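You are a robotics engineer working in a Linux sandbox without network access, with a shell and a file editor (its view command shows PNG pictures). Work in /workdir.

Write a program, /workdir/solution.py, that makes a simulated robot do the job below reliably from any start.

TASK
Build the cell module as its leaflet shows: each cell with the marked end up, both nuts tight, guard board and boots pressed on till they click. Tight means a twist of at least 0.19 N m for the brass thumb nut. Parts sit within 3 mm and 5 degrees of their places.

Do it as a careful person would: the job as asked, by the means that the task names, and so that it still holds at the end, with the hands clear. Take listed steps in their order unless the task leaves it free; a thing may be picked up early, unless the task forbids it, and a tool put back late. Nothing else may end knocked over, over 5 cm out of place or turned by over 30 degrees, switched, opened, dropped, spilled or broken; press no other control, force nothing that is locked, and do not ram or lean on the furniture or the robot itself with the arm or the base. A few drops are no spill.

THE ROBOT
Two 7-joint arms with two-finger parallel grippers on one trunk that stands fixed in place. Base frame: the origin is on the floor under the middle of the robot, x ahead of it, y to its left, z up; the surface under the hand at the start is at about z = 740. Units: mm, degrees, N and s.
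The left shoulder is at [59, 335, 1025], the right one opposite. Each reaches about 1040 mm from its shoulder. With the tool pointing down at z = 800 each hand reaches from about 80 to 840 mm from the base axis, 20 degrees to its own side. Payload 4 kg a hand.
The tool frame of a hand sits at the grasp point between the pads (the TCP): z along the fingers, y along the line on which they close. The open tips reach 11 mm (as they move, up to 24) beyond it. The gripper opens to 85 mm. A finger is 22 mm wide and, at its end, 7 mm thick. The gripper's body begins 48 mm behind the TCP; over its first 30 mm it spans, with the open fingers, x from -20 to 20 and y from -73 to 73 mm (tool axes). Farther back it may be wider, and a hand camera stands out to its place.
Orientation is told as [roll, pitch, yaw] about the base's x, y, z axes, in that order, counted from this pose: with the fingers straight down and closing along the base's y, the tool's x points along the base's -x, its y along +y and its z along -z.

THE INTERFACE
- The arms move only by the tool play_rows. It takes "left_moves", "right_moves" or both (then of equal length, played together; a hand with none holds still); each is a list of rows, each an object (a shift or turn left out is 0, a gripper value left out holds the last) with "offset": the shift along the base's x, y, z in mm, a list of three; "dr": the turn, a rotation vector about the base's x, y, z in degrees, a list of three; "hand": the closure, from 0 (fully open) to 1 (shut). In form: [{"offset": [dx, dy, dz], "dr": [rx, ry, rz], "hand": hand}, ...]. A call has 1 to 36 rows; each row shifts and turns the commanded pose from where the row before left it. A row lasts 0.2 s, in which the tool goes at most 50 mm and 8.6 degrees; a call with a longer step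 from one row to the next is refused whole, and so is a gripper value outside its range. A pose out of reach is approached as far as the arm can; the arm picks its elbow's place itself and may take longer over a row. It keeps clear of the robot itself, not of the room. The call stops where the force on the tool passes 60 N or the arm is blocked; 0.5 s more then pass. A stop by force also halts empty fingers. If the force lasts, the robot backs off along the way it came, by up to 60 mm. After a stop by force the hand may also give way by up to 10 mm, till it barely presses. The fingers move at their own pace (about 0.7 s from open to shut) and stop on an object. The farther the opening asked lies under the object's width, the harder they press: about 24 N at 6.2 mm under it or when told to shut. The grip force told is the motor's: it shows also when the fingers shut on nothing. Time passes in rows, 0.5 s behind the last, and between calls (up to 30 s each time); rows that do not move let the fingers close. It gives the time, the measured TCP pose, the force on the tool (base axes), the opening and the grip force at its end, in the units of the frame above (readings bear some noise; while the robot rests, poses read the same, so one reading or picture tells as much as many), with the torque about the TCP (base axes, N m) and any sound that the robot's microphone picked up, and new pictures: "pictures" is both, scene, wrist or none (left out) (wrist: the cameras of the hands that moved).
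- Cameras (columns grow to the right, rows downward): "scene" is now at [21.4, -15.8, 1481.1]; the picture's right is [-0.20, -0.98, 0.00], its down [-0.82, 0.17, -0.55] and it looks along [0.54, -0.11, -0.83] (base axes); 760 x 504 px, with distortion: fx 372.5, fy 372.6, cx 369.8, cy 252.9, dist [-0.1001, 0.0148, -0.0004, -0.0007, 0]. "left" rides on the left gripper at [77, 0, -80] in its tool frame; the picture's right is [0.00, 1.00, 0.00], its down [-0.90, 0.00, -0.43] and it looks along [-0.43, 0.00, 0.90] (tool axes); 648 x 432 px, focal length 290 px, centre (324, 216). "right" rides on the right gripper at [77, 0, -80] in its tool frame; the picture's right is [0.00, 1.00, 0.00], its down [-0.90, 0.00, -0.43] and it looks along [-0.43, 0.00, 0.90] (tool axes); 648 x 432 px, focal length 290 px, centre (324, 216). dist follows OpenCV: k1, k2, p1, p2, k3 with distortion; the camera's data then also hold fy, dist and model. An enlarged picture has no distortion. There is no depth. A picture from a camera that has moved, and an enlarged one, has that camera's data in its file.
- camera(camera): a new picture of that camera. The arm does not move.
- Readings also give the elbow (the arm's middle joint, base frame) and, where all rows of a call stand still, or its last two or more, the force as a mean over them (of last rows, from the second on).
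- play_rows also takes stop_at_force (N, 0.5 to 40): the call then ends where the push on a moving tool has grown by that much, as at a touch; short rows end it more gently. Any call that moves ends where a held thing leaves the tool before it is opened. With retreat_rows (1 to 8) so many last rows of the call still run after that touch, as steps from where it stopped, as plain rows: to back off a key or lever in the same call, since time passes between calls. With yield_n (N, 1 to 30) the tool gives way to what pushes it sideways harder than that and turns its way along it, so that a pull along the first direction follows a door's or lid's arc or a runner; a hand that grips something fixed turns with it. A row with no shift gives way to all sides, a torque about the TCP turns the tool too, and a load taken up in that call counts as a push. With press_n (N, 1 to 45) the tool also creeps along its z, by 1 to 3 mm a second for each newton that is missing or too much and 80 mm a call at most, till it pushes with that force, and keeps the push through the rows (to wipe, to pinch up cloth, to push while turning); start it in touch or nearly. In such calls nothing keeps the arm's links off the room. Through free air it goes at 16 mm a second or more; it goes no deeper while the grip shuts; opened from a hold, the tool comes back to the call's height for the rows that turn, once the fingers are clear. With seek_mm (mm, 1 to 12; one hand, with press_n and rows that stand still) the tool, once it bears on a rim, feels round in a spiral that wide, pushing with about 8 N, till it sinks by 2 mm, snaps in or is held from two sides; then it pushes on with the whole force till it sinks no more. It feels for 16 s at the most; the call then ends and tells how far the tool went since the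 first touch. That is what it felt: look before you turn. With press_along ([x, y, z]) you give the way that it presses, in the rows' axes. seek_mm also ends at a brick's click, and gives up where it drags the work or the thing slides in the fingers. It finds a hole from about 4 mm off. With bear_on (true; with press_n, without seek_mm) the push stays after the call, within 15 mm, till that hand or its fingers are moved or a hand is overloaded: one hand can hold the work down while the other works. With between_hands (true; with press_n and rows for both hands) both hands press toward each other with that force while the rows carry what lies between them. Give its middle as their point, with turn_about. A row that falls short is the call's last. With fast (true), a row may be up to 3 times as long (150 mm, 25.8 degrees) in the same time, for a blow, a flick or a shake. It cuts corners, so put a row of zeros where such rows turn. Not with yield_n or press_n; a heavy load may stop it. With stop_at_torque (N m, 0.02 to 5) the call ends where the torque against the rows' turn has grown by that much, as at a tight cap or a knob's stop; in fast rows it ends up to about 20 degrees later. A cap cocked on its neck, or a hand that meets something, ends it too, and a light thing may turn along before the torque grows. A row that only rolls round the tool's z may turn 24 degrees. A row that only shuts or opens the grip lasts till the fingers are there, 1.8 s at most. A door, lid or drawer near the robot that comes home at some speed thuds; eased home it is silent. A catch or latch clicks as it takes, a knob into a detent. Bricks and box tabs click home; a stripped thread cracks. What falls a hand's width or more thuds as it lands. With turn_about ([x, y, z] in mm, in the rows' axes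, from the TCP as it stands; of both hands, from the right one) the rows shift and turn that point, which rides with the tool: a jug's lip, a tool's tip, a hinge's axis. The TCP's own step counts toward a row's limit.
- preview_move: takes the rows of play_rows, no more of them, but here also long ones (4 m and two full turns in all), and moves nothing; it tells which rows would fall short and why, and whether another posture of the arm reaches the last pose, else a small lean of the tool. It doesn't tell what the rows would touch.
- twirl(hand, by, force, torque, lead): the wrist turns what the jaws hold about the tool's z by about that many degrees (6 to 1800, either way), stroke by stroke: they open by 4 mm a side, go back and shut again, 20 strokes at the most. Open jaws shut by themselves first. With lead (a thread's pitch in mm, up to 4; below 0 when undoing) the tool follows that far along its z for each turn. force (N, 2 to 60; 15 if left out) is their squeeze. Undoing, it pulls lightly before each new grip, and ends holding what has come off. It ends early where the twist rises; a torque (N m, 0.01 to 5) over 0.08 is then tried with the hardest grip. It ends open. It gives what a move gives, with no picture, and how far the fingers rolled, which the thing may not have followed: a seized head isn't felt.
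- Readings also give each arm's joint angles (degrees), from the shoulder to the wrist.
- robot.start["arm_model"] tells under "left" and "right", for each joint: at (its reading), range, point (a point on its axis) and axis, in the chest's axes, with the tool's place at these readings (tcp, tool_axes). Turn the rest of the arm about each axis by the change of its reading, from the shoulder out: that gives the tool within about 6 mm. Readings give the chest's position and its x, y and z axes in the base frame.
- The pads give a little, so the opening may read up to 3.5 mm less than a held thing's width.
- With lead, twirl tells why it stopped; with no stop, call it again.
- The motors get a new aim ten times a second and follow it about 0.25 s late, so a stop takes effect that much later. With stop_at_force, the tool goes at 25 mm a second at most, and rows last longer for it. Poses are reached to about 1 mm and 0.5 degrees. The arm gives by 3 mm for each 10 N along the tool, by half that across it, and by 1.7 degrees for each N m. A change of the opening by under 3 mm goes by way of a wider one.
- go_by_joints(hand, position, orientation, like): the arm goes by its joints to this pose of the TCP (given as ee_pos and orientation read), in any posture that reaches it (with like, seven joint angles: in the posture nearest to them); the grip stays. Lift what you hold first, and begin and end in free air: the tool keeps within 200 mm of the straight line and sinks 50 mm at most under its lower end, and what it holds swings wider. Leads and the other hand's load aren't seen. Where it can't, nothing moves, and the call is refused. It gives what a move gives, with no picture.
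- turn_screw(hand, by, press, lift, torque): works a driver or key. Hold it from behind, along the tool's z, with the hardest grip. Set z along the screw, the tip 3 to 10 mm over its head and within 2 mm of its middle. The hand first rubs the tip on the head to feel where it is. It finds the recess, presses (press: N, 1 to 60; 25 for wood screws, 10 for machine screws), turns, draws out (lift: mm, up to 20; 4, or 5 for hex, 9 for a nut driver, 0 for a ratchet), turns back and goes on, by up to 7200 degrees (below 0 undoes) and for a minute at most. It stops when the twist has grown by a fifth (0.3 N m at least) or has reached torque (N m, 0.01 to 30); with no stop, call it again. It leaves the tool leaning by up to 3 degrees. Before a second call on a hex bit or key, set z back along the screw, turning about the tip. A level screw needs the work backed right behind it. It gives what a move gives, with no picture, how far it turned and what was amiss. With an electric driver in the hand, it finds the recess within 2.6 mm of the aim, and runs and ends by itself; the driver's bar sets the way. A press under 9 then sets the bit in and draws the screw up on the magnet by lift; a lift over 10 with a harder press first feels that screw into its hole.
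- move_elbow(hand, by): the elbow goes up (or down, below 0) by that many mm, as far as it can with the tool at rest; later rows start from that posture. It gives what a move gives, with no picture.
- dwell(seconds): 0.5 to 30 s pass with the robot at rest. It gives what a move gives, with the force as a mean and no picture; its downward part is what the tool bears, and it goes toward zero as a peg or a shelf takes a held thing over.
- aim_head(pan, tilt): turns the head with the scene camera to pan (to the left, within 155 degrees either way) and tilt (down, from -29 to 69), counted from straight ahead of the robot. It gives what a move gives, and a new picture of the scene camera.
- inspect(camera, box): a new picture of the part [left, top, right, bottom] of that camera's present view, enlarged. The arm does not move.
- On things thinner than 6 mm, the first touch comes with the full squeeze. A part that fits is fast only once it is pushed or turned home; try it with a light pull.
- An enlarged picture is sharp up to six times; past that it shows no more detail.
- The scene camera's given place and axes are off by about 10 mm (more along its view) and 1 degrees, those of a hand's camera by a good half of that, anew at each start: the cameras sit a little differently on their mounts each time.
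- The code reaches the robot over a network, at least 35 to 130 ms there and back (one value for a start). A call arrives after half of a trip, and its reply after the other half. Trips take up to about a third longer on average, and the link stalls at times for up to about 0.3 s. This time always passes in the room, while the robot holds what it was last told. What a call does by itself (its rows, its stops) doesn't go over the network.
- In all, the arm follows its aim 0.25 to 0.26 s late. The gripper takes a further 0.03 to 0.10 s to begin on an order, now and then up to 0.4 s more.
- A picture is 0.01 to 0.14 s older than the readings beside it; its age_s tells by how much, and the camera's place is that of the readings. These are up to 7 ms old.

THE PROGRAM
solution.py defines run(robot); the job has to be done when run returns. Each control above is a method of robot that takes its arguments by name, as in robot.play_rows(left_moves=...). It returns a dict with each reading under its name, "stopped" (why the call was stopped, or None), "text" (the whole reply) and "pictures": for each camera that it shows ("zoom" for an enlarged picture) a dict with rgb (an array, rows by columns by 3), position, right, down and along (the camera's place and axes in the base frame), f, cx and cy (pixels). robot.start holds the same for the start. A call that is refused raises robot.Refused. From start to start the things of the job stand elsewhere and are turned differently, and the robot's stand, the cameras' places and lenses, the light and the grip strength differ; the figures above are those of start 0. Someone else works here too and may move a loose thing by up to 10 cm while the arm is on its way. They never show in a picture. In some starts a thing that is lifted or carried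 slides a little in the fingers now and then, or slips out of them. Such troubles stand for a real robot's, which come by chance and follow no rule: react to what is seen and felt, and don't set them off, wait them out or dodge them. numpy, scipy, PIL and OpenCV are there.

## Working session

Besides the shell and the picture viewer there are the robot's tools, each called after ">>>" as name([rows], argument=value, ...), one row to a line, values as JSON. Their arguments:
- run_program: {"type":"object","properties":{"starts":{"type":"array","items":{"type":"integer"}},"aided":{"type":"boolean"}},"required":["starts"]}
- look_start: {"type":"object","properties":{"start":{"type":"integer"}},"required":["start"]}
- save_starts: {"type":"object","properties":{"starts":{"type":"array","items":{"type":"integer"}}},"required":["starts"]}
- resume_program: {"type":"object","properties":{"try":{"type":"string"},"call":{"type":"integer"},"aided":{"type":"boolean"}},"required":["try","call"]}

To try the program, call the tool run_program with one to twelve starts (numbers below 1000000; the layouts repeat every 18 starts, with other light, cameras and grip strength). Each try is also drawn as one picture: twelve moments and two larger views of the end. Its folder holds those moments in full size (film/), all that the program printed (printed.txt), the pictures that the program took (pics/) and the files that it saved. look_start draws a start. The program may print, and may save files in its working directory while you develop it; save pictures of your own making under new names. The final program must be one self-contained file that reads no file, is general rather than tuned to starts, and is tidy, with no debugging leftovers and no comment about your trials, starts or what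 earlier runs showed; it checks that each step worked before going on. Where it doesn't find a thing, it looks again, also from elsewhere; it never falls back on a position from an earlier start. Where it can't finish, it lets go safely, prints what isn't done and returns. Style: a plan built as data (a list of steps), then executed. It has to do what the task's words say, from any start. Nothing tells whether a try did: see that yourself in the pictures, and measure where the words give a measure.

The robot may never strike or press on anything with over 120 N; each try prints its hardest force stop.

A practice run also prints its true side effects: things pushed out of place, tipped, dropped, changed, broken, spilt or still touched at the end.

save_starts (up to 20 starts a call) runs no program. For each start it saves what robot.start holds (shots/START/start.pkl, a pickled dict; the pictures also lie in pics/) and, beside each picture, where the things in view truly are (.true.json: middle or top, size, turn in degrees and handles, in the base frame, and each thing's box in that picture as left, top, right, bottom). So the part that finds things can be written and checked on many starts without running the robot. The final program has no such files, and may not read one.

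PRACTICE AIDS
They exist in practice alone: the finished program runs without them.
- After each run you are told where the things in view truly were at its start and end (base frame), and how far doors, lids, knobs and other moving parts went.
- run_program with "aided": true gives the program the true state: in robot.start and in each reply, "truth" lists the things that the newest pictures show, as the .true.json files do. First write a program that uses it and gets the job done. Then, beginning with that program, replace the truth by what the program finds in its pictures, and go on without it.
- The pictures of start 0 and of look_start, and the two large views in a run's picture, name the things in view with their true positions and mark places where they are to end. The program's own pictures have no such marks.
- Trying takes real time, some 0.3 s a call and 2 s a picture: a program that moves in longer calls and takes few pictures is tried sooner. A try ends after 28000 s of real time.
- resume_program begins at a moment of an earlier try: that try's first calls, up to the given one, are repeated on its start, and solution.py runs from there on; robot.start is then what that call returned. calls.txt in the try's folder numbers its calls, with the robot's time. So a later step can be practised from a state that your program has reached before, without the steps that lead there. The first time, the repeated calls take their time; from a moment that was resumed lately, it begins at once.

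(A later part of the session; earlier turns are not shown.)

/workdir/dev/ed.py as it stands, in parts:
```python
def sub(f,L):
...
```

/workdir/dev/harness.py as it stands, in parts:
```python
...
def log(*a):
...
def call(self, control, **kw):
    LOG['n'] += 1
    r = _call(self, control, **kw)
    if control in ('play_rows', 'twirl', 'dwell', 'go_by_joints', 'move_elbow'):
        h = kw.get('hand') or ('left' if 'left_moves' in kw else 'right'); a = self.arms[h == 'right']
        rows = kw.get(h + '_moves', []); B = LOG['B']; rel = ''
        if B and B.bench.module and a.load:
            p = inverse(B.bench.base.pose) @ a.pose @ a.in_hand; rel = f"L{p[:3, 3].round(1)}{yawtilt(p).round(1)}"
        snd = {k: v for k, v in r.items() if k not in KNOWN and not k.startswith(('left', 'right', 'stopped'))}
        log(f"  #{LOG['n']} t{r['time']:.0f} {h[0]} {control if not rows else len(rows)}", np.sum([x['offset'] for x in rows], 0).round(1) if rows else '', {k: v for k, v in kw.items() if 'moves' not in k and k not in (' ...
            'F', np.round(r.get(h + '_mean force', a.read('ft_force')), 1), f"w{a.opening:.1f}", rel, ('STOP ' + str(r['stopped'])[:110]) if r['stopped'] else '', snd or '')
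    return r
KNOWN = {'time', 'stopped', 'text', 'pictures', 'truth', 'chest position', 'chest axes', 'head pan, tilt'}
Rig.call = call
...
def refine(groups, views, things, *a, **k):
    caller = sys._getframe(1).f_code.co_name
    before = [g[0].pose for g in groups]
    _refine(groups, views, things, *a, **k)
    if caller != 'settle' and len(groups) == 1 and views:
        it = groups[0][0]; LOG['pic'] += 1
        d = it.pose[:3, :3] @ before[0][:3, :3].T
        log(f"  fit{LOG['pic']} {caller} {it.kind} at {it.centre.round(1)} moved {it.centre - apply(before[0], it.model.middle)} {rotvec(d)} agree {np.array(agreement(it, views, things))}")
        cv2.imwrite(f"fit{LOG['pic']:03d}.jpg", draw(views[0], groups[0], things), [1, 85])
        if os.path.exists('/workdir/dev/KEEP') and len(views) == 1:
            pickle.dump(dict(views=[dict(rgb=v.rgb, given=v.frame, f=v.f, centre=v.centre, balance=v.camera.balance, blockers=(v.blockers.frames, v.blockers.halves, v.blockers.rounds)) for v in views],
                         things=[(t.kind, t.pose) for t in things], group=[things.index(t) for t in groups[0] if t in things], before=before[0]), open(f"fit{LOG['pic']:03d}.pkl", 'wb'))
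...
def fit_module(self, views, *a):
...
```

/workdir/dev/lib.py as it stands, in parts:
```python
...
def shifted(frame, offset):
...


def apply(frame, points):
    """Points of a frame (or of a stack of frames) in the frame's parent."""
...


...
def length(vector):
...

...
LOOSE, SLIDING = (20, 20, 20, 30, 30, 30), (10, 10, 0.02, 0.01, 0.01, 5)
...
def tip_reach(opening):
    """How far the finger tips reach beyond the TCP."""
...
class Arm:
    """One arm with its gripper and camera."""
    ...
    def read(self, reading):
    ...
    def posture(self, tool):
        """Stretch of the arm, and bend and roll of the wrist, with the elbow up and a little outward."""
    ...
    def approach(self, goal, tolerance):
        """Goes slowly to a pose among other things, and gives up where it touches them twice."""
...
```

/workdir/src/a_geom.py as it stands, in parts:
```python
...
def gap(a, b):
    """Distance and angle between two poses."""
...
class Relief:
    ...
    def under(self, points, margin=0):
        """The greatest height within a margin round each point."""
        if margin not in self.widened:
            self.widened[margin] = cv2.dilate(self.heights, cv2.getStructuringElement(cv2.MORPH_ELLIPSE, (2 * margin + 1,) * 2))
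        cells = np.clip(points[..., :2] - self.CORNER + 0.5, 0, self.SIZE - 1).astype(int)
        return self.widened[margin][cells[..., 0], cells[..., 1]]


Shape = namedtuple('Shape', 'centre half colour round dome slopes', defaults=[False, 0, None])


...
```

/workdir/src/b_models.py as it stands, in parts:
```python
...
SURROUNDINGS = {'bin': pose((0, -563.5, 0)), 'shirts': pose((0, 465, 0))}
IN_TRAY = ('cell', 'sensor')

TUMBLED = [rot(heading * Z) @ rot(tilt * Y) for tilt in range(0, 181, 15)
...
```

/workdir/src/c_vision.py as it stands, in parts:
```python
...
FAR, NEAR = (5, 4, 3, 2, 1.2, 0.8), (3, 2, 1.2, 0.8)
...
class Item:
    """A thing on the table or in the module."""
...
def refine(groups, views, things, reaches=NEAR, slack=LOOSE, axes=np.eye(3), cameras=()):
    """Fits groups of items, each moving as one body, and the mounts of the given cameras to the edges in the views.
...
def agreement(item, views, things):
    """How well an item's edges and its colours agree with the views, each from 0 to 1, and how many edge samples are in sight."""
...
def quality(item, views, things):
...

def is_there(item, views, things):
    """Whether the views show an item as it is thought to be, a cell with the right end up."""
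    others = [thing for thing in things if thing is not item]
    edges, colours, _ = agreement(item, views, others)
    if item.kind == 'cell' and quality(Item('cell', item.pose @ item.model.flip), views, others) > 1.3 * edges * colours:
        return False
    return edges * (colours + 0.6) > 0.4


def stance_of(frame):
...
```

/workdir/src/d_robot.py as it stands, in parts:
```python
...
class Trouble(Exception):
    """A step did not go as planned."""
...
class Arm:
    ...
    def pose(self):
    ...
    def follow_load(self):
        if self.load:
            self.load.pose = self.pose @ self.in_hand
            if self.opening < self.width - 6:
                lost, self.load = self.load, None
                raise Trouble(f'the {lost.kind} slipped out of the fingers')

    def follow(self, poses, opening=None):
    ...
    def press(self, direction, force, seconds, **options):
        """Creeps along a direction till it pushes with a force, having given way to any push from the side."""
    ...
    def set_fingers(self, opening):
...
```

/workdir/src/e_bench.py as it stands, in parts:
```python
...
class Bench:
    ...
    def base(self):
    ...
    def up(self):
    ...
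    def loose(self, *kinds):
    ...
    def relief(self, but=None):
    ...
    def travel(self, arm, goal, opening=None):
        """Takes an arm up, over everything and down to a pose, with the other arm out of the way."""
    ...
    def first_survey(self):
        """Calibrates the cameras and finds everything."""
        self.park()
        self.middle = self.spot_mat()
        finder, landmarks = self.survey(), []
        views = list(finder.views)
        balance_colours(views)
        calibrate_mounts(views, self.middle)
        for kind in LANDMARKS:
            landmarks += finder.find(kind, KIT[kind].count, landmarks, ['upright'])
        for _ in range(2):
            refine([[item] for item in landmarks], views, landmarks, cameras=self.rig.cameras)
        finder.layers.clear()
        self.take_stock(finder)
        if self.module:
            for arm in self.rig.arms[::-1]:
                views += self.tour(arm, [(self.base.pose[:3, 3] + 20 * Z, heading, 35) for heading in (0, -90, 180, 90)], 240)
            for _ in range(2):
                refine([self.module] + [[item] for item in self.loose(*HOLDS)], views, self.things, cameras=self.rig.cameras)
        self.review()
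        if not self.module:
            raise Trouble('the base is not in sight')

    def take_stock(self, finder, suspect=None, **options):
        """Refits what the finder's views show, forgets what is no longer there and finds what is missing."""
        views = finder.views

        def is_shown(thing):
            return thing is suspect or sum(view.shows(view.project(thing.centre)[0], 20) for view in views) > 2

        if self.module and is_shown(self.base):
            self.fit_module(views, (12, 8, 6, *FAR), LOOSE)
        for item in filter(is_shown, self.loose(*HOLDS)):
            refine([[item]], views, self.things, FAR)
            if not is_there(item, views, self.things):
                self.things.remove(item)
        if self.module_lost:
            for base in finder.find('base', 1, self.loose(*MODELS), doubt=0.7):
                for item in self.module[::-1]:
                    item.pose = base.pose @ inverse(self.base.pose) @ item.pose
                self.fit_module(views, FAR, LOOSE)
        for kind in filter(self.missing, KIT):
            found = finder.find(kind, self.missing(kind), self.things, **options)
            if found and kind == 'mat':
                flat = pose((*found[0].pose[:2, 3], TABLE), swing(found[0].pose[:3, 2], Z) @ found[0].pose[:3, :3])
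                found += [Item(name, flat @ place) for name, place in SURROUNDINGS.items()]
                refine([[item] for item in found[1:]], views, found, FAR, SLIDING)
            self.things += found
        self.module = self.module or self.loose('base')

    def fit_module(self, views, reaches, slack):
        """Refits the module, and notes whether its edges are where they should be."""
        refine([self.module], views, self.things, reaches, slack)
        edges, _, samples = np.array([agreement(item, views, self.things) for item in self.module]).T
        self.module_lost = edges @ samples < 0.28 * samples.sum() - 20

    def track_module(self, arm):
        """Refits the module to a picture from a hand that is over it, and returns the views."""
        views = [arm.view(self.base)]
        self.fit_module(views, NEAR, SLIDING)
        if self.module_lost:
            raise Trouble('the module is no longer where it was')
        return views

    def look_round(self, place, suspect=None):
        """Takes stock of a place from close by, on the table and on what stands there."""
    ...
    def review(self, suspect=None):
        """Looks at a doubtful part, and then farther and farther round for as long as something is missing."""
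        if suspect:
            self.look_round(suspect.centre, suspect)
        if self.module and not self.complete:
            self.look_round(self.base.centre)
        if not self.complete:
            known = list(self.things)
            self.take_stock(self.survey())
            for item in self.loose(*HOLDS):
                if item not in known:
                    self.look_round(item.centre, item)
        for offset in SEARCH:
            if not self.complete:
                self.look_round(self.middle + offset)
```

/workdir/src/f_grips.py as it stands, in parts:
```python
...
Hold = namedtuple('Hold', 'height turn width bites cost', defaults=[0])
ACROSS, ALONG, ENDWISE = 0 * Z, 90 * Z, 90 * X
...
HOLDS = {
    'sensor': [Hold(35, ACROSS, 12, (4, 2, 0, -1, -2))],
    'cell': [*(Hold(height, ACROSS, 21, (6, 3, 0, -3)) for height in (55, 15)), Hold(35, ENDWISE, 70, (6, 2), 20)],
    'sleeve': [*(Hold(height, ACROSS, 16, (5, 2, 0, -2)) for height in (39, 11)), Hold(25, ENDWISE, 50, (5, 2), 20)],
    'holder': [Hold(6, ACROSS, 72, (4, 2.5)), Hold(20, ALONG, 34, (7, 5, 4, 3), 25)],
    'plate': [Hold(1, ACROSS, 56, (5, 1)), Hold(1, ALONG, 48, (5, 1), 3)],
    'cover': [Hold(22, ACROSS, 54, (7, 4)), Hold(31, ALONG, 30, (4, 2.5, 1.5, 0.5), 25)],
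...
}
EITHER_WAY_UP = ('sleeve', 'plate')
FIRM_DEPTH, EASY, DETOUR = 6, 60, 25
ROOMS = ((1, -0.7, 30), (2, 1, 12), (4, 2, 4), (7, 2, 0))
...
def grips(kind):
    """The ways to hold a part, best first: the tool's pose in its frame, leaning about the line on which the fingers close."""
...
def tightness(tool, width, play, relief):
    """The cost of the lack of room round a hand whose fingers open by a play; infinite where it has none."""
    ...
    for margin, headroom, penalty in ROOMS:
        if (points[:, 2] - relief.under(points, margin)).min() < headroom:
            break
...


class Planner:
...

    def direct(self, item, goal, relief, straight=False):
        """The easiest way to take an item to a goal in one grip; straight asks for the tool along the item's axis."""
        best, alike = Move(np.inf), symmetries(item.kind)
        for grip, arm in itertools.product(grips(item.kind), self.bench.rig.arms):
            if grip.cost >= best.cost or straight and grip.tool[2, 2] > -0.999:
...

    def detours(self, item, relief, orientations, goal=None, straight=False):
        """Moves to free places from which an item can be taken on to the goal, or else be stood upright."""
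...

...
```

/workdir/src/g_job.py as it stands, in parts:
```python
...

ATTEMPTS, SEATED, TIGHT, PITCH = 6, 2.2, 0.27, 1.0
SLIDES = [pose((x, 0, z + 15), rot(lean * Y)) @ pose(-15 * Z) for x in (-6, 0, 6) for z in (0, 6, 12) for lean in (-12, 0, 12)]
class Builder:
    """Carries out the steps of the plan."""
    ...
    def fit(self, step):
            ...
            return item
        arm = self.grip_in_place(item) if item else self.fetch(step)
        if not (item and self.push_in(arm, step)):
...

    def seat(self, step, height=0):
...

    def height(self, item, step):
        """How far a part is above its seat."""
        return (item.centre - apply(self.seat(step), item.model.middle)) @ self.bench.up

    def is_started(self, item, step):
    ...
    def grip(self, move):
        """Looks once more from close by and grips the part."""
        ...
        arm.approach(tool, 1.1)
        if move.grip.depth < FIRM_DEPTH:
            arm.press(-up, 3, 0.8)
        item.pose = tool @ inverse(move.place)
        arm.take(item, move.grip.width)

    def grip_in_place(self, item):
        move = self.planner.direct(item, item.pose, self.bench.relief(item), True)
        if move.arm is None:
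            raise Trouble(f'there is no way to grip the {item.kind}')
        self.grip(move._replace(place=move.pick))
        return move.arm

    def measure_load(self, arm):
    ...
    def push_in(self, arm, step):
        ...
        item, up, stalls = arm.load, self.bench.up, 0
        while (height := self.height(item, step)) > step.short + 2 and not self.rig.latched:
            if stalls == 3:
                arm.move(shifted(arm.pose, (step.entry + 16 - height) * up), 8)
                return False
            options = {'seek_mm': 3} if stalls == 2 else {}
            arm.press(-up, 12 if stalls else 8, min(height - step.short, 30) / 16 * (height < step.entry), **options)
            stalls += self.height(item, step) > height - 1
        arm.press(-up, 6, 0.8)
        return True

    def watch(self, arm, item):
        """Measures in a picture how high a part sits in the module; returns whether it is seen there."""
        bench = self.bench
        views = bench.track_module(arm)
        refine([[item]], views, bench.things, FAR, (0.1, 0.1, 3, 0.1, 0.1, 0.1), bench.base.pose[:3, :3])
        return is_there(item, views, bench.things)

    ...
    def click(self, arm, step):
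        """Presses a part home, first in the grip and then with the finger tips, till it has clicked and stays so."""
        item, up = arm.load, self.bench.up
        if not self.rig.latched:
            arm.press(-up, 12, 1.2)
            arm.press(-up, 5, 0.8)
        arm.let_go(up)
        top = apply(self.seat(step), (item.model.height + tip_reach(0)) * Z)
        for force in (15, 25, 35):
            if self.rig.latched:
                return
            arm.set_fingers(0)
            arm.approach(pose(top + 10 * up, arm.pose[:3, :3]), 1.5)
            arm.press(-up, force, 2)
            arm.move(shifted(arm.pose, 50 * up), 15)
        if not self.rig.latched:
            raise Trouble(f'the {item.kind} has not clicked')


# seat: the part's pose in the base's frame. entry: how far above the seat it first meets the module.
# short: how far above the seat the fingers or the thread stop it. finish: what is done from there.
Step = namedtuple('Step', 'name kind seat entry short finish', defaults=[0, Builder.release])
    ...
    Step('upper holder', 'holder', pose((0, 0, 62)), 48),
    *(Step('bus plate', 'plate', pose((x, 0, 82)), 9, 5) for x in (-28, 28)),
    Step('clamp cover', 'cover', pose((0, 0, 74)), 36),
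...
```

```bash
cd /workdir && W=170 ./lg 020_start40 18 19; W=170 ./lg 020_start47 19 | head -32
```

```text
STEP 18 red boot
MOVE red boot[731. -339. 755.]3 9r w18 d10.0 9/10 to [550. -178. 762.]
  #565 t1489 r 19 [269. -226.3 -111.1] F [-0. 0. -0.4] w27.9 
  fit133 grip red boot at [730.2 -337.8 755.1] moved [-0.43 1.16 0.] [0. 0. -0.] agree [0.53 0.92 45.]
  #567 t1491 r 6 [1.2 0.8 -26.2] {stop_at_force: 6} F [0.3 0.3 0.1] w27.9 
  #568 t1493 r 6 [-0.3 0.5 -27.9] {stop_at_force: 6} F [0.1 -0.1 0.2] w27.9 
  #569 t1494 r 1 [0.2 -1.2 0.4] {stop_at_force: 6} F [-0.2 -0.1 0.2] w27.9 
  #570 t1496 r 3 [0. 0. 0.] F [-0.2 0.1 0.1] w17.7 
  #571 t1497 r 5 [0. 0. 25.] F [-0.2 0.4 -0.] w17.7 L[326.8 -110.7 16.1][-0.4 2.2 -63.5] 
  #572 t1502 r 18 [-177.8 161.4 37.5] F [0.2 0.2 -0.5] w17.7 L[99.9 -28. 61.2][0.1 -0.1 -0.1] 
  fit134 measure_load red boot at [545.1 -178.1 816.] moved [-1.44 0.97 -1.58] [-0.09 0.04 -0.01] agree [0.63 0.88 45.]
  fit135 fit_module base at [462.9 -118.1 798.6] moved [-0.66 -0.45 -0.] [-0. 0. 0.31] agree [0.61 0.82 167.]
  module edges 0.51 of 307
  #575 t1504 r 4 [3.4 0.3 -19.8] F [0.2 -0.1 -0.5] w17.7 L[101.8 -24.3 38.6][0. -0. 0.] 
  #576 t1505 r 3 [-1.2 -1.4 -3.9] F [-0.1 -0. -0.4] w17.7 L[100.8 -26.5 34.8][0.1 -0. 0.] 
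  #577 t1507 r 4 [0. 0. 0.] {press_n: 8} F [-0.6 -0.5 3.] w17.7 L[101.5 -26.1 26.7][0.1 -0.1 0.1] 
  #578 t1508 r 4 [0. 0. 0.] {press_n: 8} F [-0.6 -0.9 7.3] w17.7 L[101.7 -25.8 26.5][-0. -0.2 0.1] 
  #579 t1510 r 4 [0. 0. 0.] {press_n: 12} F [-0.9 -1.4 10.1] w17.7 L[102.9 -25.8 25.3][-0. -0.2 0.1] 
  #580 t1511 r 4 [-0.1 -0.3 0.] {press_n: 12} F [-0.5 -0.5 10.7] w17.7 L[101.7 -26. 23.4][0.1 -0.2 0.1] 
  #581 t1512 r 4 [0. 0. 0.] {press_n: 12} F [-3. 0.6 8.8] w17.7 L[100.2 -25.6 17.4][0.2 -0.1 0.2] 
  #582 t1514 r 4 [-0.5 0.1 -0.] {press_n: 6} F [-1.1 0.6 4.8] w17.7 L[100.1 -25.7 16.9][-0.1 -0.2 0.1] 
  #583 t1515 r 5 [0. 0. 0.] {press_n: 12} F [-3.2 0.4 10.4] w17.7 L[99.9 -25.5 16.][0.1 -0.1 0.2] 
  #584 t1517 r 4 [-0.6 0.1 -0.] {press_n: 5} F [-0.8 0.9 4.8] w17.7 L[99.7 -25.7 15.4][-0.1 -0.2 0.1] 
  #585 t1518 r 1 [-0.2 0.2 1.] F [0.1 3.2 1.] w17.7 
  #586 t1519 r 3 [0. 0. 0.] F [-0.4 0.2 0.4] w22.9 
  #587 t1521 r 6 [-1.6 0.8 60.] F [-0.3 -0.1 0.6] w22.9 
  #588 t1522 r 3 [0. 0. 0.] F [-0.2 -0.2 0.2] w0.0 
  #589 t1524 r 8 [-5.3 3.3 -36.2] {stop_at_force: 6} F [-0.1 -0.3 0.] w0.0 
  #590 t1525 r 1 [1.8 -0.4 0.5] {stop_at_force: 6} F [1. 0.8 0.2] w0.0 
  #591 t1528 r 10 [0. 0. 0.] {press_n: 15} F [-3.5 -1.4 12.4] w0.0 {heard: snap}
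  #592 t1530 r 6 [-1.4 0.6 50.] F [0. 0.1 0.4] w0.0 
  #593 t1531 r 3 [0.2 0.8 6.8] F [0.4 -0.8 -0.1] w0.0 
  fit136 fit_module base at [463.2 -117.2 798.6] moved [0.29 0.88 -0.] [0. 0. -0.48] agree [0.6 0.86 216.]
  module edges 0.53 of 333
  fit137 watch red boot at [549.1 -178.1 773.1] moved [-0.02 0.05 0.89] [0. 0. -0.] agree [0.45 0.97 46.]
STATE 19 call 594 real 1653s cpu 120s
STEP 19 black boot
MOVE black boot[679. -189. 755.]0 27r w18 d9.5 12/12 to [549. 111. 762.]
  #649 t1639 r 18 [128.9 -89.7 -20.1] F [0.4 0.3 -0.3] w28.0 
  fit152 grip black boot at [679.9 -189.5 754.6] moved [0.52 -0.13 0.] [0. 0. -0.] agree [0.6 0.88 32.]
  #651 t1641 r 6 [2.6 1. -27.] {stop_at_force: 6} F [0.5 0.1 -1.8] w28.0 
  #652 t1642 r 6 [-1.9 -1.7 -29.6] {stop_at_force: 6} F [0.2 0.1 -0.3] w28.0 
  #653 t1644 r 3 [0. 0. 0.] F [0. -0. -0.] w17.7 
  #654 t1646 r 5 [0. 0. 25.] F [0.1 -0.1 0.3] w17.7 L[198.5 103. 24.1][0.1 0.1 35.1] 
  #655 t1651 r 19 [-126.3 301.1 36.8] F [0. 0.3 -0.9] w17.7 L[-98.2 -24. 60.1][-0.2 0.1 0.1] 
  fit153 measure_load black boot at [552. 105.7 814.9] moved [0.59 -2.28 -1.23] [0.01 -0.09 0.01] agree [0.63 0.95 46.]
  fit154 fit_module base at [575.6 10. 801.3] moved [0.49 0.24 0.] [0. 0. 0.16] agree [0.63 0.65 165.]
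  module edges 0.55 of 268
  #658 t1653 r 4 [-2.5 5.1 -19.1] F [-0.2 0. -0.] w17.7 L[-103.2 -25.4 40.][0.3 0. -0.1] 
  #659 t1654 r 3 [-0.7 -2.1 -5.3] F [-0.5 0. 0.1] w17.7 L[-101. -27.9 34.6][-0.2 0.1 -0.1] 
  #660 t1655 r 4 [0. 0. 0.] {press_n: 8} F [-1.1 -0.7 2.9] w17.7 L[-102. -27.9 26.4][-0.2 -0. -0.2] 
  #661 t1657 r 4 [0. 0. 0.] {press_n: 8} F [-1.5 -0.2 7.] w17.7 L[-102.5 -27.6 26.][-0.1 -0.2 -0.2] 
  #662 t1658 r 4 [-0.3 -0. 0.] {press_n: 12} F [-1.5 1.2 8.7] w17.7 L[-104.4 -26.8 23.8][0.2 -0.5 -0.1] 
  #663 t1659 r 4 [-0.3 0.2 0.] {press_n: 12} F [1.2 2.1 9.3] w17.7 L[-104.5 -26.4 21.3][0.2 -0.7 -0.2] 
  #664 t1661 r 4 [0.2 0.4 -0.] {press_n: 12} F [0.6 0.2 10.4] w17.7 L[-103.2 -25.9 18.3][0.1 -0.6 -0.3] 
  #665 t1662 r 4 [0. 0. 0.] {press_n: 12} F [-0.4 -0.6 11.6] w17.7 L[-103.1 -25.9 18.][0.1 -0.5 -0.3] 
  #666 t1679 r 4 [0. 0. 0.] {press_n: 12, seek_mm: 3} F [1.2 0.5 8.] w17.7 L[-102.5 -26.2 17.4][2.8 -2. 0.9] STOP stopped in row 4 (right hand): it sank and bears again, 
  #667 t1680 r 4 [0. 0. 0.] {press_n: 6} F [-1.6 -1.3 5.2] w17.7 L[-102.5 -26. 17.2][2.7 -2.1 0.9] 
  #668 t1682 r 5 [-0.3 -0.3 0.] {press_n: 12} F [-2.1 -2.6 11.] w17.7 L[-102.4 -26. 16.5][2.8 -2.3 0.9] 
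  #669 t1683 r 4 [-0.4 -0.5 0.] {press_n: 5} F [0.6 0.5 5.7] w17.7 L[-102.4 -26.1 16.6][3. -2.2 1.] 
  #670 t1684 r 1 [0.1 0.1 1.1] F [1.8 2.6 2.8] w17.7 
  #671 t1686 r 3 [0. 0. 0.] F [-0.1 0.2 0.] w23.4 
  #672 t1687 r 6 [0. -0. 60.] F [0.3 -0.2 0.3] w23.4 
  #673 t1688 r 3 [0.7 2.3 3.7] F [0.4 0.2 -0.1] w23.4 
  #674 t1690 r 3 [0. 0. 0.] F [0.1 0.2 -0.1] w0.3 
  #675 t1692 r 9 [2.7 -6. -40.3] {stop_at_force: 6} F [0.1 -0.2 -0.4] w0.3 
  #676 t1695 r 10 [0. 0. 0.] {press_n: 15} F [-3.6 -3.4 12.2] w0.3 {heard: snap}
  #677 t1697 r 6 [0. -0. 50.] F [-0.2 -0.2 0.6] w0.3 
```

```bash
cd /workdir && cat > /tmp/e.py <<'E'
import sys; sys.path[:0]=['/workdir/dev']
from ed import sub
sub('/workdir/src/c_vision.py',[('''def is_there(item, views, things):
    """Whether the views show an item as it is thought to be, a cell with the right end up."""
    others = [thing for thing in things if thing is not item]
    edges, colours, _ = agreement(item, views, others)
    if item.kind == 'cell' and quality(Item('cell', item.pose @ item.model.flip), views, others) > 1.3 * edges * colours:
        return False
    return edges * (colours + 0.6) > 0.4
''','''def is_seen(item, views, things):
    edges, colours, _ = agreement(item, views, things)
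    return edges * max(colours + 0.6, 0.85) > 0.4


def is_there(item, views, things):
    """Whether the views show an item as it is thought to be, and not rather with its ends swapped."""
    others = [thing for thing in things if thing is not item]
    if item.model.round and item.kind not in EITHER_WAY_UP:
        trials = [Item(item.kind, item.pose), Item(item.kind, item.pose @ item.model.flip)]
        refine([[trial] for trial in trials], views, others, NEAR, (2, 2, 2, 3, 3, 3))
        if quality(trials[1], views, others) > 1.15 * quality(trials[0], views, others):
            return False
    return is_seen(item, views, others)
''')])
sub('/workdir/src/b_models.py',[("IN_TRAY = ('cell', 'sensor')\n","IN_TRAY, EITHER_WAY_UP = ('cell', 'sensor'), ('sleeve', 'plate')\n")])
sub('/workdir/src/f_grips.py',[("EITHER_WAY_UP = ('sleeve', 'plate')\n",""),
("[Hold(1, ACROSS, 56, (5, 1)), Hold(1, ALONG, 48, (5, 1), 3)]","[Hold(1, ACROSS, 56, (4, 2.5, 1)), Hold(1, ALONG, 48, (4, 2.5, 1), 3)]")])
sub('/workdir/src/d_robot.py',[("""                lost, self.load = self.load, None
""","""                lost, self.load = self.load, None
                self.set_fingers(self.width)
""")])
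sub('/workdir/src/e_bench.py',[("""        for item in filter(is_shown, self.loose(*HOLDS)):
            refine([[item]], views, self.things, FAR)
            if not is_there(item, views, self.things):
                self.things.remove(item)
""","""        for item in filter(is_shown, self.loose(*HOLDS)):
            if item is suspect or not is_there(item, views, self.things):
                refine([[item]], views, self.things, FAR)
                if not is_there(item, views, self.things):
                    self.things.remove(item)
"""),
("""        self.review()
        if not self.module:
""","""        for item in self.loose(*HOLDS):
            if item in self.things and item.model.round and stance_of(item.pose) != 'upright':
                self.look_round(item.centre, item)
        self.review()
        if not self.module:
""")])
sub('/workdir/src/g_job.py',[("ATTEMPTS, SEATED, TIGHT, PITCH = 6,","ATTEMPTS, SEATED, TIGHT, PITCH = 8,"),
("arm = self.grip_in_place(item) if","arm = self.grip_in_place(item, step) if"),
("""        if move.grip.depth < FIRM_DEPTH:
            arm.press(-up, 3, 0.8)
""","""        if move.grip.depth < FIRM_DEPTH and bench.relief(item).headroom(apply(tool, arm.outline)) < 3:
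            arm.press(-up, 3, 0.8)
"""),
("""    def grip_in_place(self, item):
        move = self.planner.direct(item, item.pose, self.bench.relief(item), True)
        if move.arm is None:
            raise Trouble(f'there is no way to grip the {item.kind}')
        self.grip(move._replace(place=move.pick))
        return move.arm
""","""    def grip_in_place(self, item, step):
        move = self.planner.in_place(item, step.finish is Builder.tighten)
        self.grip(move)
        return move.arm
"""),
("""        while (height := self.height(item, step)) > step.short + 2 and not self.rig.latched:
            if stalls == 3:
                arm.move(shifted(arm.pose, (step.entry + 16 - height) * up), 8)
                return False
            options = {'seek_mm': 3} if stalls == 2 else {}
            arm.press(-up, 12 if stalls else 8, min(height - step.short, 30) / 16 * (height < step.entry), **options)
            stalls += self.height(item, step) > height - 1
        arm.press(-up, 6, 0.8)
        return True
""","""        while stalls < 3 and length(np.cross(self.offset(item, step), up)) < 6:
            height = self.height(item, step)
            if height < step.short + 2 or self.rig.latched:
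                arm.press(-up, 6, 0.8)
                return True
            options = {'seek_mm': 3} if stalls == 2 else {}
            arm.press(-up, 12 if stalls else 8, min(height - step.short, 30) / 16 * (height < step.entry), **options)
            stalls += self.height(item, step) > height - 1
        arm.move(shifted(arm.pose, (step.entry + 16 - self.height(item, step)) * up), 8)
        return False
"""),
("""    def height(self, item, step):
        \"\"\"How far a part is above its seat.\"\"\"
        return (item.centre - apply(self.seat(step), item.model.middle)) @ self.bench.up
""","""    def offset(self, item, step):
        return item.centre - apply(self.seat(step), item.model.middle)

    def height(self, item, step):
        \"\"\"How far a part is above its seat.\"\"\"
        return self.offset(item, step) @ self.bench.up
"""),
("views = bench.track_module(arm)\n","views = bench.track_module(arm, item)\n"),
("""(0.1, 0.1, 3, 0.1, 0.1, 0.1), bench.base.pose[:3, :3])
        return is_there(""","""(0.1, 0.1, 3, 0.1, 0.1, 0.1), bench.base.pose[:3, :3])
        return is_seen("""),
])
E
python /tmp/e.py; cat dev/ed.py; grep -n "stalls" src/g_job.py
```

```text
def sub(f,L):
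    s=open(f).read()
    for a,b in L:
        assert s.count(a)==1,(s.count(a),a); s=s.replace(a,b)
    open(f,'w').write(s)
144:        item, up, stalls = arm.load, self.bench.up, 0
145:        while stalls < 3 and length(np.cross(self.offset(item, step), up)) < 6:
150:            options = {'seek_mm': 3} if stalls == 2 else {}
151:            arm.press(-up, 12 if stalls else 8, min(height - step.short, 30) / 16 * (height < step.entry), **options)
152:            stalls += self.height(item, step) > height - 1
```

```bash
cd /workdir && cat > /tmp/e.py <<'E'
import sys; sys.path[:0]=['/workdir/dev']
from ed import sub
sub('/workdir/src/a_geom.py',[("""        return self.widened[margin][cells[..., 0], cells[..., 1]]
""","""        return self.widened[margin][cells[..., 0], cells[..., 1]]

    def headroom(self, points, margin=0):
        return (points[:, 2] - self.under(points, margin)).min()
""")])
sub('/workdir/src/f_grips.py',[("(points[:, 2] - relief.under(points, margin)).min() < headroom","relief.headroom(points, margin) < headroom"),
("""    def detours(self""","""    def in_place(self, item, straight=False):
        \"\"\"The easiest way to grip an item that is to stay where it is.\"\"\"
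        move = self.direct(item, item.pose, self.bench.relief(item), straight)
        if move.arm is None:
            raise Trouble(f'there is no way to reach the {item.kind}')
        return move._replace(place=move.pick)

    def detours(self""")])
sub('/workdir/src/e_bench.py',[("""    def fit_module(self, views, reaches, slack):
        \"\"\"Refits the module, and notes whether its edges are where they should be.\"\"\"
        refine([self.module], views, self.things, reaches, slack)
""","""    def fit_module(self, views, reaches, slack, *added):
        \"\"\"Refits the module with what is being added to it, and notes whether its edges are where they should be.\"\"\"
        refine([[*self.module, *added]], views, self.things, reaches, slack)
"""),
("def track_module(self, arm):","def track_module(self, arm, *added):"),
("self.fit_module(views, NEAR, SLIDING)","self.fit_module(views, NEAR, SLIDING, *added)")])
sub('/workdir/src/g_job.py',[
("""        while stalls < 3 and length(np.cross(self.offset(item, step), up)) < 6:
            height = self.height(item, step)
            if height < step.short + 2 or self.rig.latched:
                arm.press(-up, 6, 0.8)
                return True
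""","""        while length(np.cross(self.offset(item, step), up)) < 6:
            height = self.height(item, step)
            if height < step.short + 2 or self.rig.latched:
                arm.press(-up, 6, 0.8)
                return True
            if stalls == 3:
                break
"""),
("""        top = apply(self.seat(step), (item.model.height + tip_reach(0)) * Z)
        for force in (15, 25, 35):
            if self.rig.latched:
                return
            arm.set_fingers(0)
            arm.approach(pose(top + 10 * up, arm.pose[:3, :3]), 1.5)
            arm.press(-up, force, 2)
            arm.move(shifted(arm.pose, 50 * up), 15)
        if not self.rig.latched:
            raise Trouble(f'the {item.kind} has not clicked')
""","""        if not self.rig.latched:
            self.poke(arm, item, step)

    def poke(self, arm, item, step):
        \"\"\"Presses harder and harder with the shut fingers on a part that stands in its seat.\"\"\"
        item.pose, up = self.seat(step, step.entry / 4), self.bench.up
        if not self.watch(arm, item):
            raise Trouble(f'the {item.kind} is not seen in its seat')
        self.planner.tried.clear()
        move = self.planner.in_place(item, [arm])
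        self.bench.travel(arm, shifted(item.pose @ move.pick, 32 * up), 0)
        for force, seconds in ((5, 2), (15, 1.6), (25, 1.6), (35, 1.6)):
            if not self.rig.latched:
                arm.press(-up, force, seconds)
        arm.move(shifted(arm.pose, 50 * up), 15)
        if not self.rig.latched:
            raise Trouble(f'the {item.kind} has not clicked')
"""),
("first in the grip and then with the finger tips, till it has clicked and stays so.","first in the grip and then with the finger tips, till it has clicked and stays so."),
("self.planner.in_place(item, step.finish is Builder.tighten)","self.planner.in_place(item, self.rig.arms, step.finish is Builder.tighten)"),
("pose((x, 0, 82)), 9, 5)","pose((x, 0, 82)), 9, 5.5)"),
])
sub('/workdir/src/f_grips.py',[("def direct(self, item, goal, relief, straight=False):","def direct(self, item, goal, relief, straight=False, arms=None):"),
("itertools.product(grips(item.kind), self.bench.rig.arms)","itertools.product(grips(item.kind), arms or self.bench.rig.arms)"),
("def in_place(self, item, straight=False):","def in_place(self, item, arms, straight=False):"),
("self.bench.relief(item), straight)\n        if move.arm","self.bench.relief(item), straight, arms)\n        if move.arm")])
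sub('/workdir/dev/harness.py',[("""rel, ('STOP '""","""rel, a.read('joint angles').round(0) if len(rows) > 9 else '', ('STOP '"""),
("KNOWN = {","""_play = Arm.play
def play(self, poses, opening=None, **options):
    r = _play(self, poses, opening, **options)
    if not options and gap(self.pose, poses[-1])[0] > 15: log('SHORT', self.pose[:3, 3], poses[-1][:3, 3], self.posture(poses[0]), self.posture(poses[-1]), repr(r['text'][:1500]))
    return r
Arm.play = play
KNOWN = {""")])
E
python /tmp/e.py; ./mk.sh; cat dev/plan.py | head -40; (ulimit -v 2500000; cd dev; timeout 550 python det.py 18 21 22 24 25 29 30 31 32 35)
```

```text
from util import *
class R: start=pickle.load(open('../shots/15/start.pkl','rb'))
def setup(s):
    B=Builder(R); b=B.bench
    if str(s).isdigit():
        b.things=[Item(*t) if not isinstance(t,Item) else Item(t.kind,t.pose) for t in pickle.load(open(f'cache/items{s}.pkl','rb'))]
        m=b.loose('mat')[0]; b.middle=np.append(m.pose[:2,3],TABLE)
        if not b.loose('bin'): b.things+=[Item(n,pose(b.middle)@p) for n,p in SURROUNDINGS.items()]
        b.module=b.loose('base')
    else:
        st=pickle.load(open(s,'rb')); b.things=[Item(*t) for t in st['things']]; b.module=[b.things[i] for i in st['module']]; b.middle=st['middle']
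    return B
def show(m):
    t=m.item.pose@m.pick; g=m.goal@m.place
    return f"{m.cost:.0f}{m.arm.name[0]}(w{m.grip.width} d{m.grip.depth} {angle(t[:3,2],-Z):.0f}/{angle(g[:3,2],-Z):.0f})"
if __name__=='__main__':
  for s in sys.argv[1:]:
    B=setup(s); b=B.bench; out=[]; t0=time.time()
    for step in PLAN[len(b.module)-1:]:
        txt=''
        try:
            for _ in range(4):
                goal=B.seat(step,step.short)
                m=B.planner.route(b.loose(step.kind),goal,step.finish is Builder.tighten); it=m.item
                txt+=show(m)
                if m.goal is goal: break
                it.pose=m.goal; txt+='>'+stance_of(it.pose)[0]+'>'
        except Trouble: txt+='NONE'; it=b.loose(step.kind)[0]; m=Move(999)
        if m.cost>35 or '>' in txt: out.append(step.kind+':'+txt)
        b.build_in(it,step.seat)
    print(s,f'{time.time()-t0:.0f}s',*out,flush=True)
18 12+16s mat54 lea61 bas56 cov53 hol76 cel51 pla70 boa52 sen71 nut47 red71 bla64 sle65
21 12+21s mat53 lea60 bas55 cov53 hol69 cel42 pla67 boa47 sen63 nut44 red59 bla54 sle63
22 12+14s mat56 lea60 bas63 cov64 hol78 cel60 pla76 boa59 sen63 nut51 red71 bla62 sle71
24 13+12s mat55 lea65 bas66 cov59 hol80 cel55 pla77 boa57 sen60 nut52 red71 bla67 sle72
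25 11+13s mat56 lea63 bas66 cov51 hol77 cel53 pla73 boa54 sen73 nut49 red71 bla62 sle79
29 12+21s mat56 lea64 bas70 cov57 hol80 cel54 pla75 boa57 sen60 nut57 red72 bla67 sle73
30 12+14s mat52 lea63 bas65 cov65 hol77 cel51 pla73 boa59 sen71 nut54 red72 bla66 sle65
31 13+28s mat57 lea64 bas62 cov58 hol83 cel63 pla78 boa54 sen65 nut48 red61 bla68 sle71
32 12+23s mat58 lea68 bas66 cov69 hol82 cel55 pla78 boa65 sen65 nut57 red75 bla74 sle77
35 12+13s mat52 lea62 bas65 cov53 hol78 cel53 pla75 boa61 sen58 nut55 red69 bla69 sle69
```

```bash
cd /workdir/dev && (ulimit -v 2500000; timeout 550 python plan.py 18 21 22 24 25 & timeout 550 python plan.py 29 30 31 32 35; wait)
```

```text
18 28s sleeve:41r(w16 d5.0 5/44) holder:73l(w72 d9.0 18/16)
29 33s sensor:49l(w12 d5.5 23/48) sleeve:67r(w16 d3.0 30/60) holder:69l(w34 d9.5 18/18)>u>5r(w72 d9.5 0/0) plate:43l(w56 d3.5 1/0) cover:38r(w30 d7.0 12/12) nut:46r(w25 d5.0 3/6)>u>5r(w25 d10.5 0/0)
21 25s cell:45l(w21 d4.5 31/59) sleeve:76r(w16 d3.0 31/58) holder:36r(w72 d8.5 6/4)
30 27s cell:38r(w21 d5.0 38/54) holder:71l(w34 d9.0 24/24)>u>6r(w72 d9.5 0/2) black boot:57r(w18 d10.5 6/6)>u>29l(w18 d9.0 18/20)
22 23s sensor:73l(w12 d4.5 41/47) holder:70r(w34 d9.5 18/18)>u>5r(w72 d9.5 0/2)
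31 26s holder:41l(w72 d8.5 6/4) nut:60r(w25 d4.5 2/30)>u>9l(w25 d10.5 0/2) red boot:93r(w18 d5.5 8/0)>l>50l(w18 d4.5 42/50)
24 17s holder:56r(w72 d9.0 12/12)
25 21s holder:72l(w72 d9.0 18/17)
32 55s cell:68l(w21 d7.0 8/6)>l>32l(w21 d6.0 48/42) nut:75r(w25 d4.0 3/42)>u>8l(w25 d10.5 0/2)
35 21s holder:82l(w34 d8.5 30/30)>u>7r(w72 d9.5 0/2) plate:38l(w56 d5.5 6/4) plate:45r(w56 d4.5 12/10) cover:46r(w30 d6.5 19/19)
```

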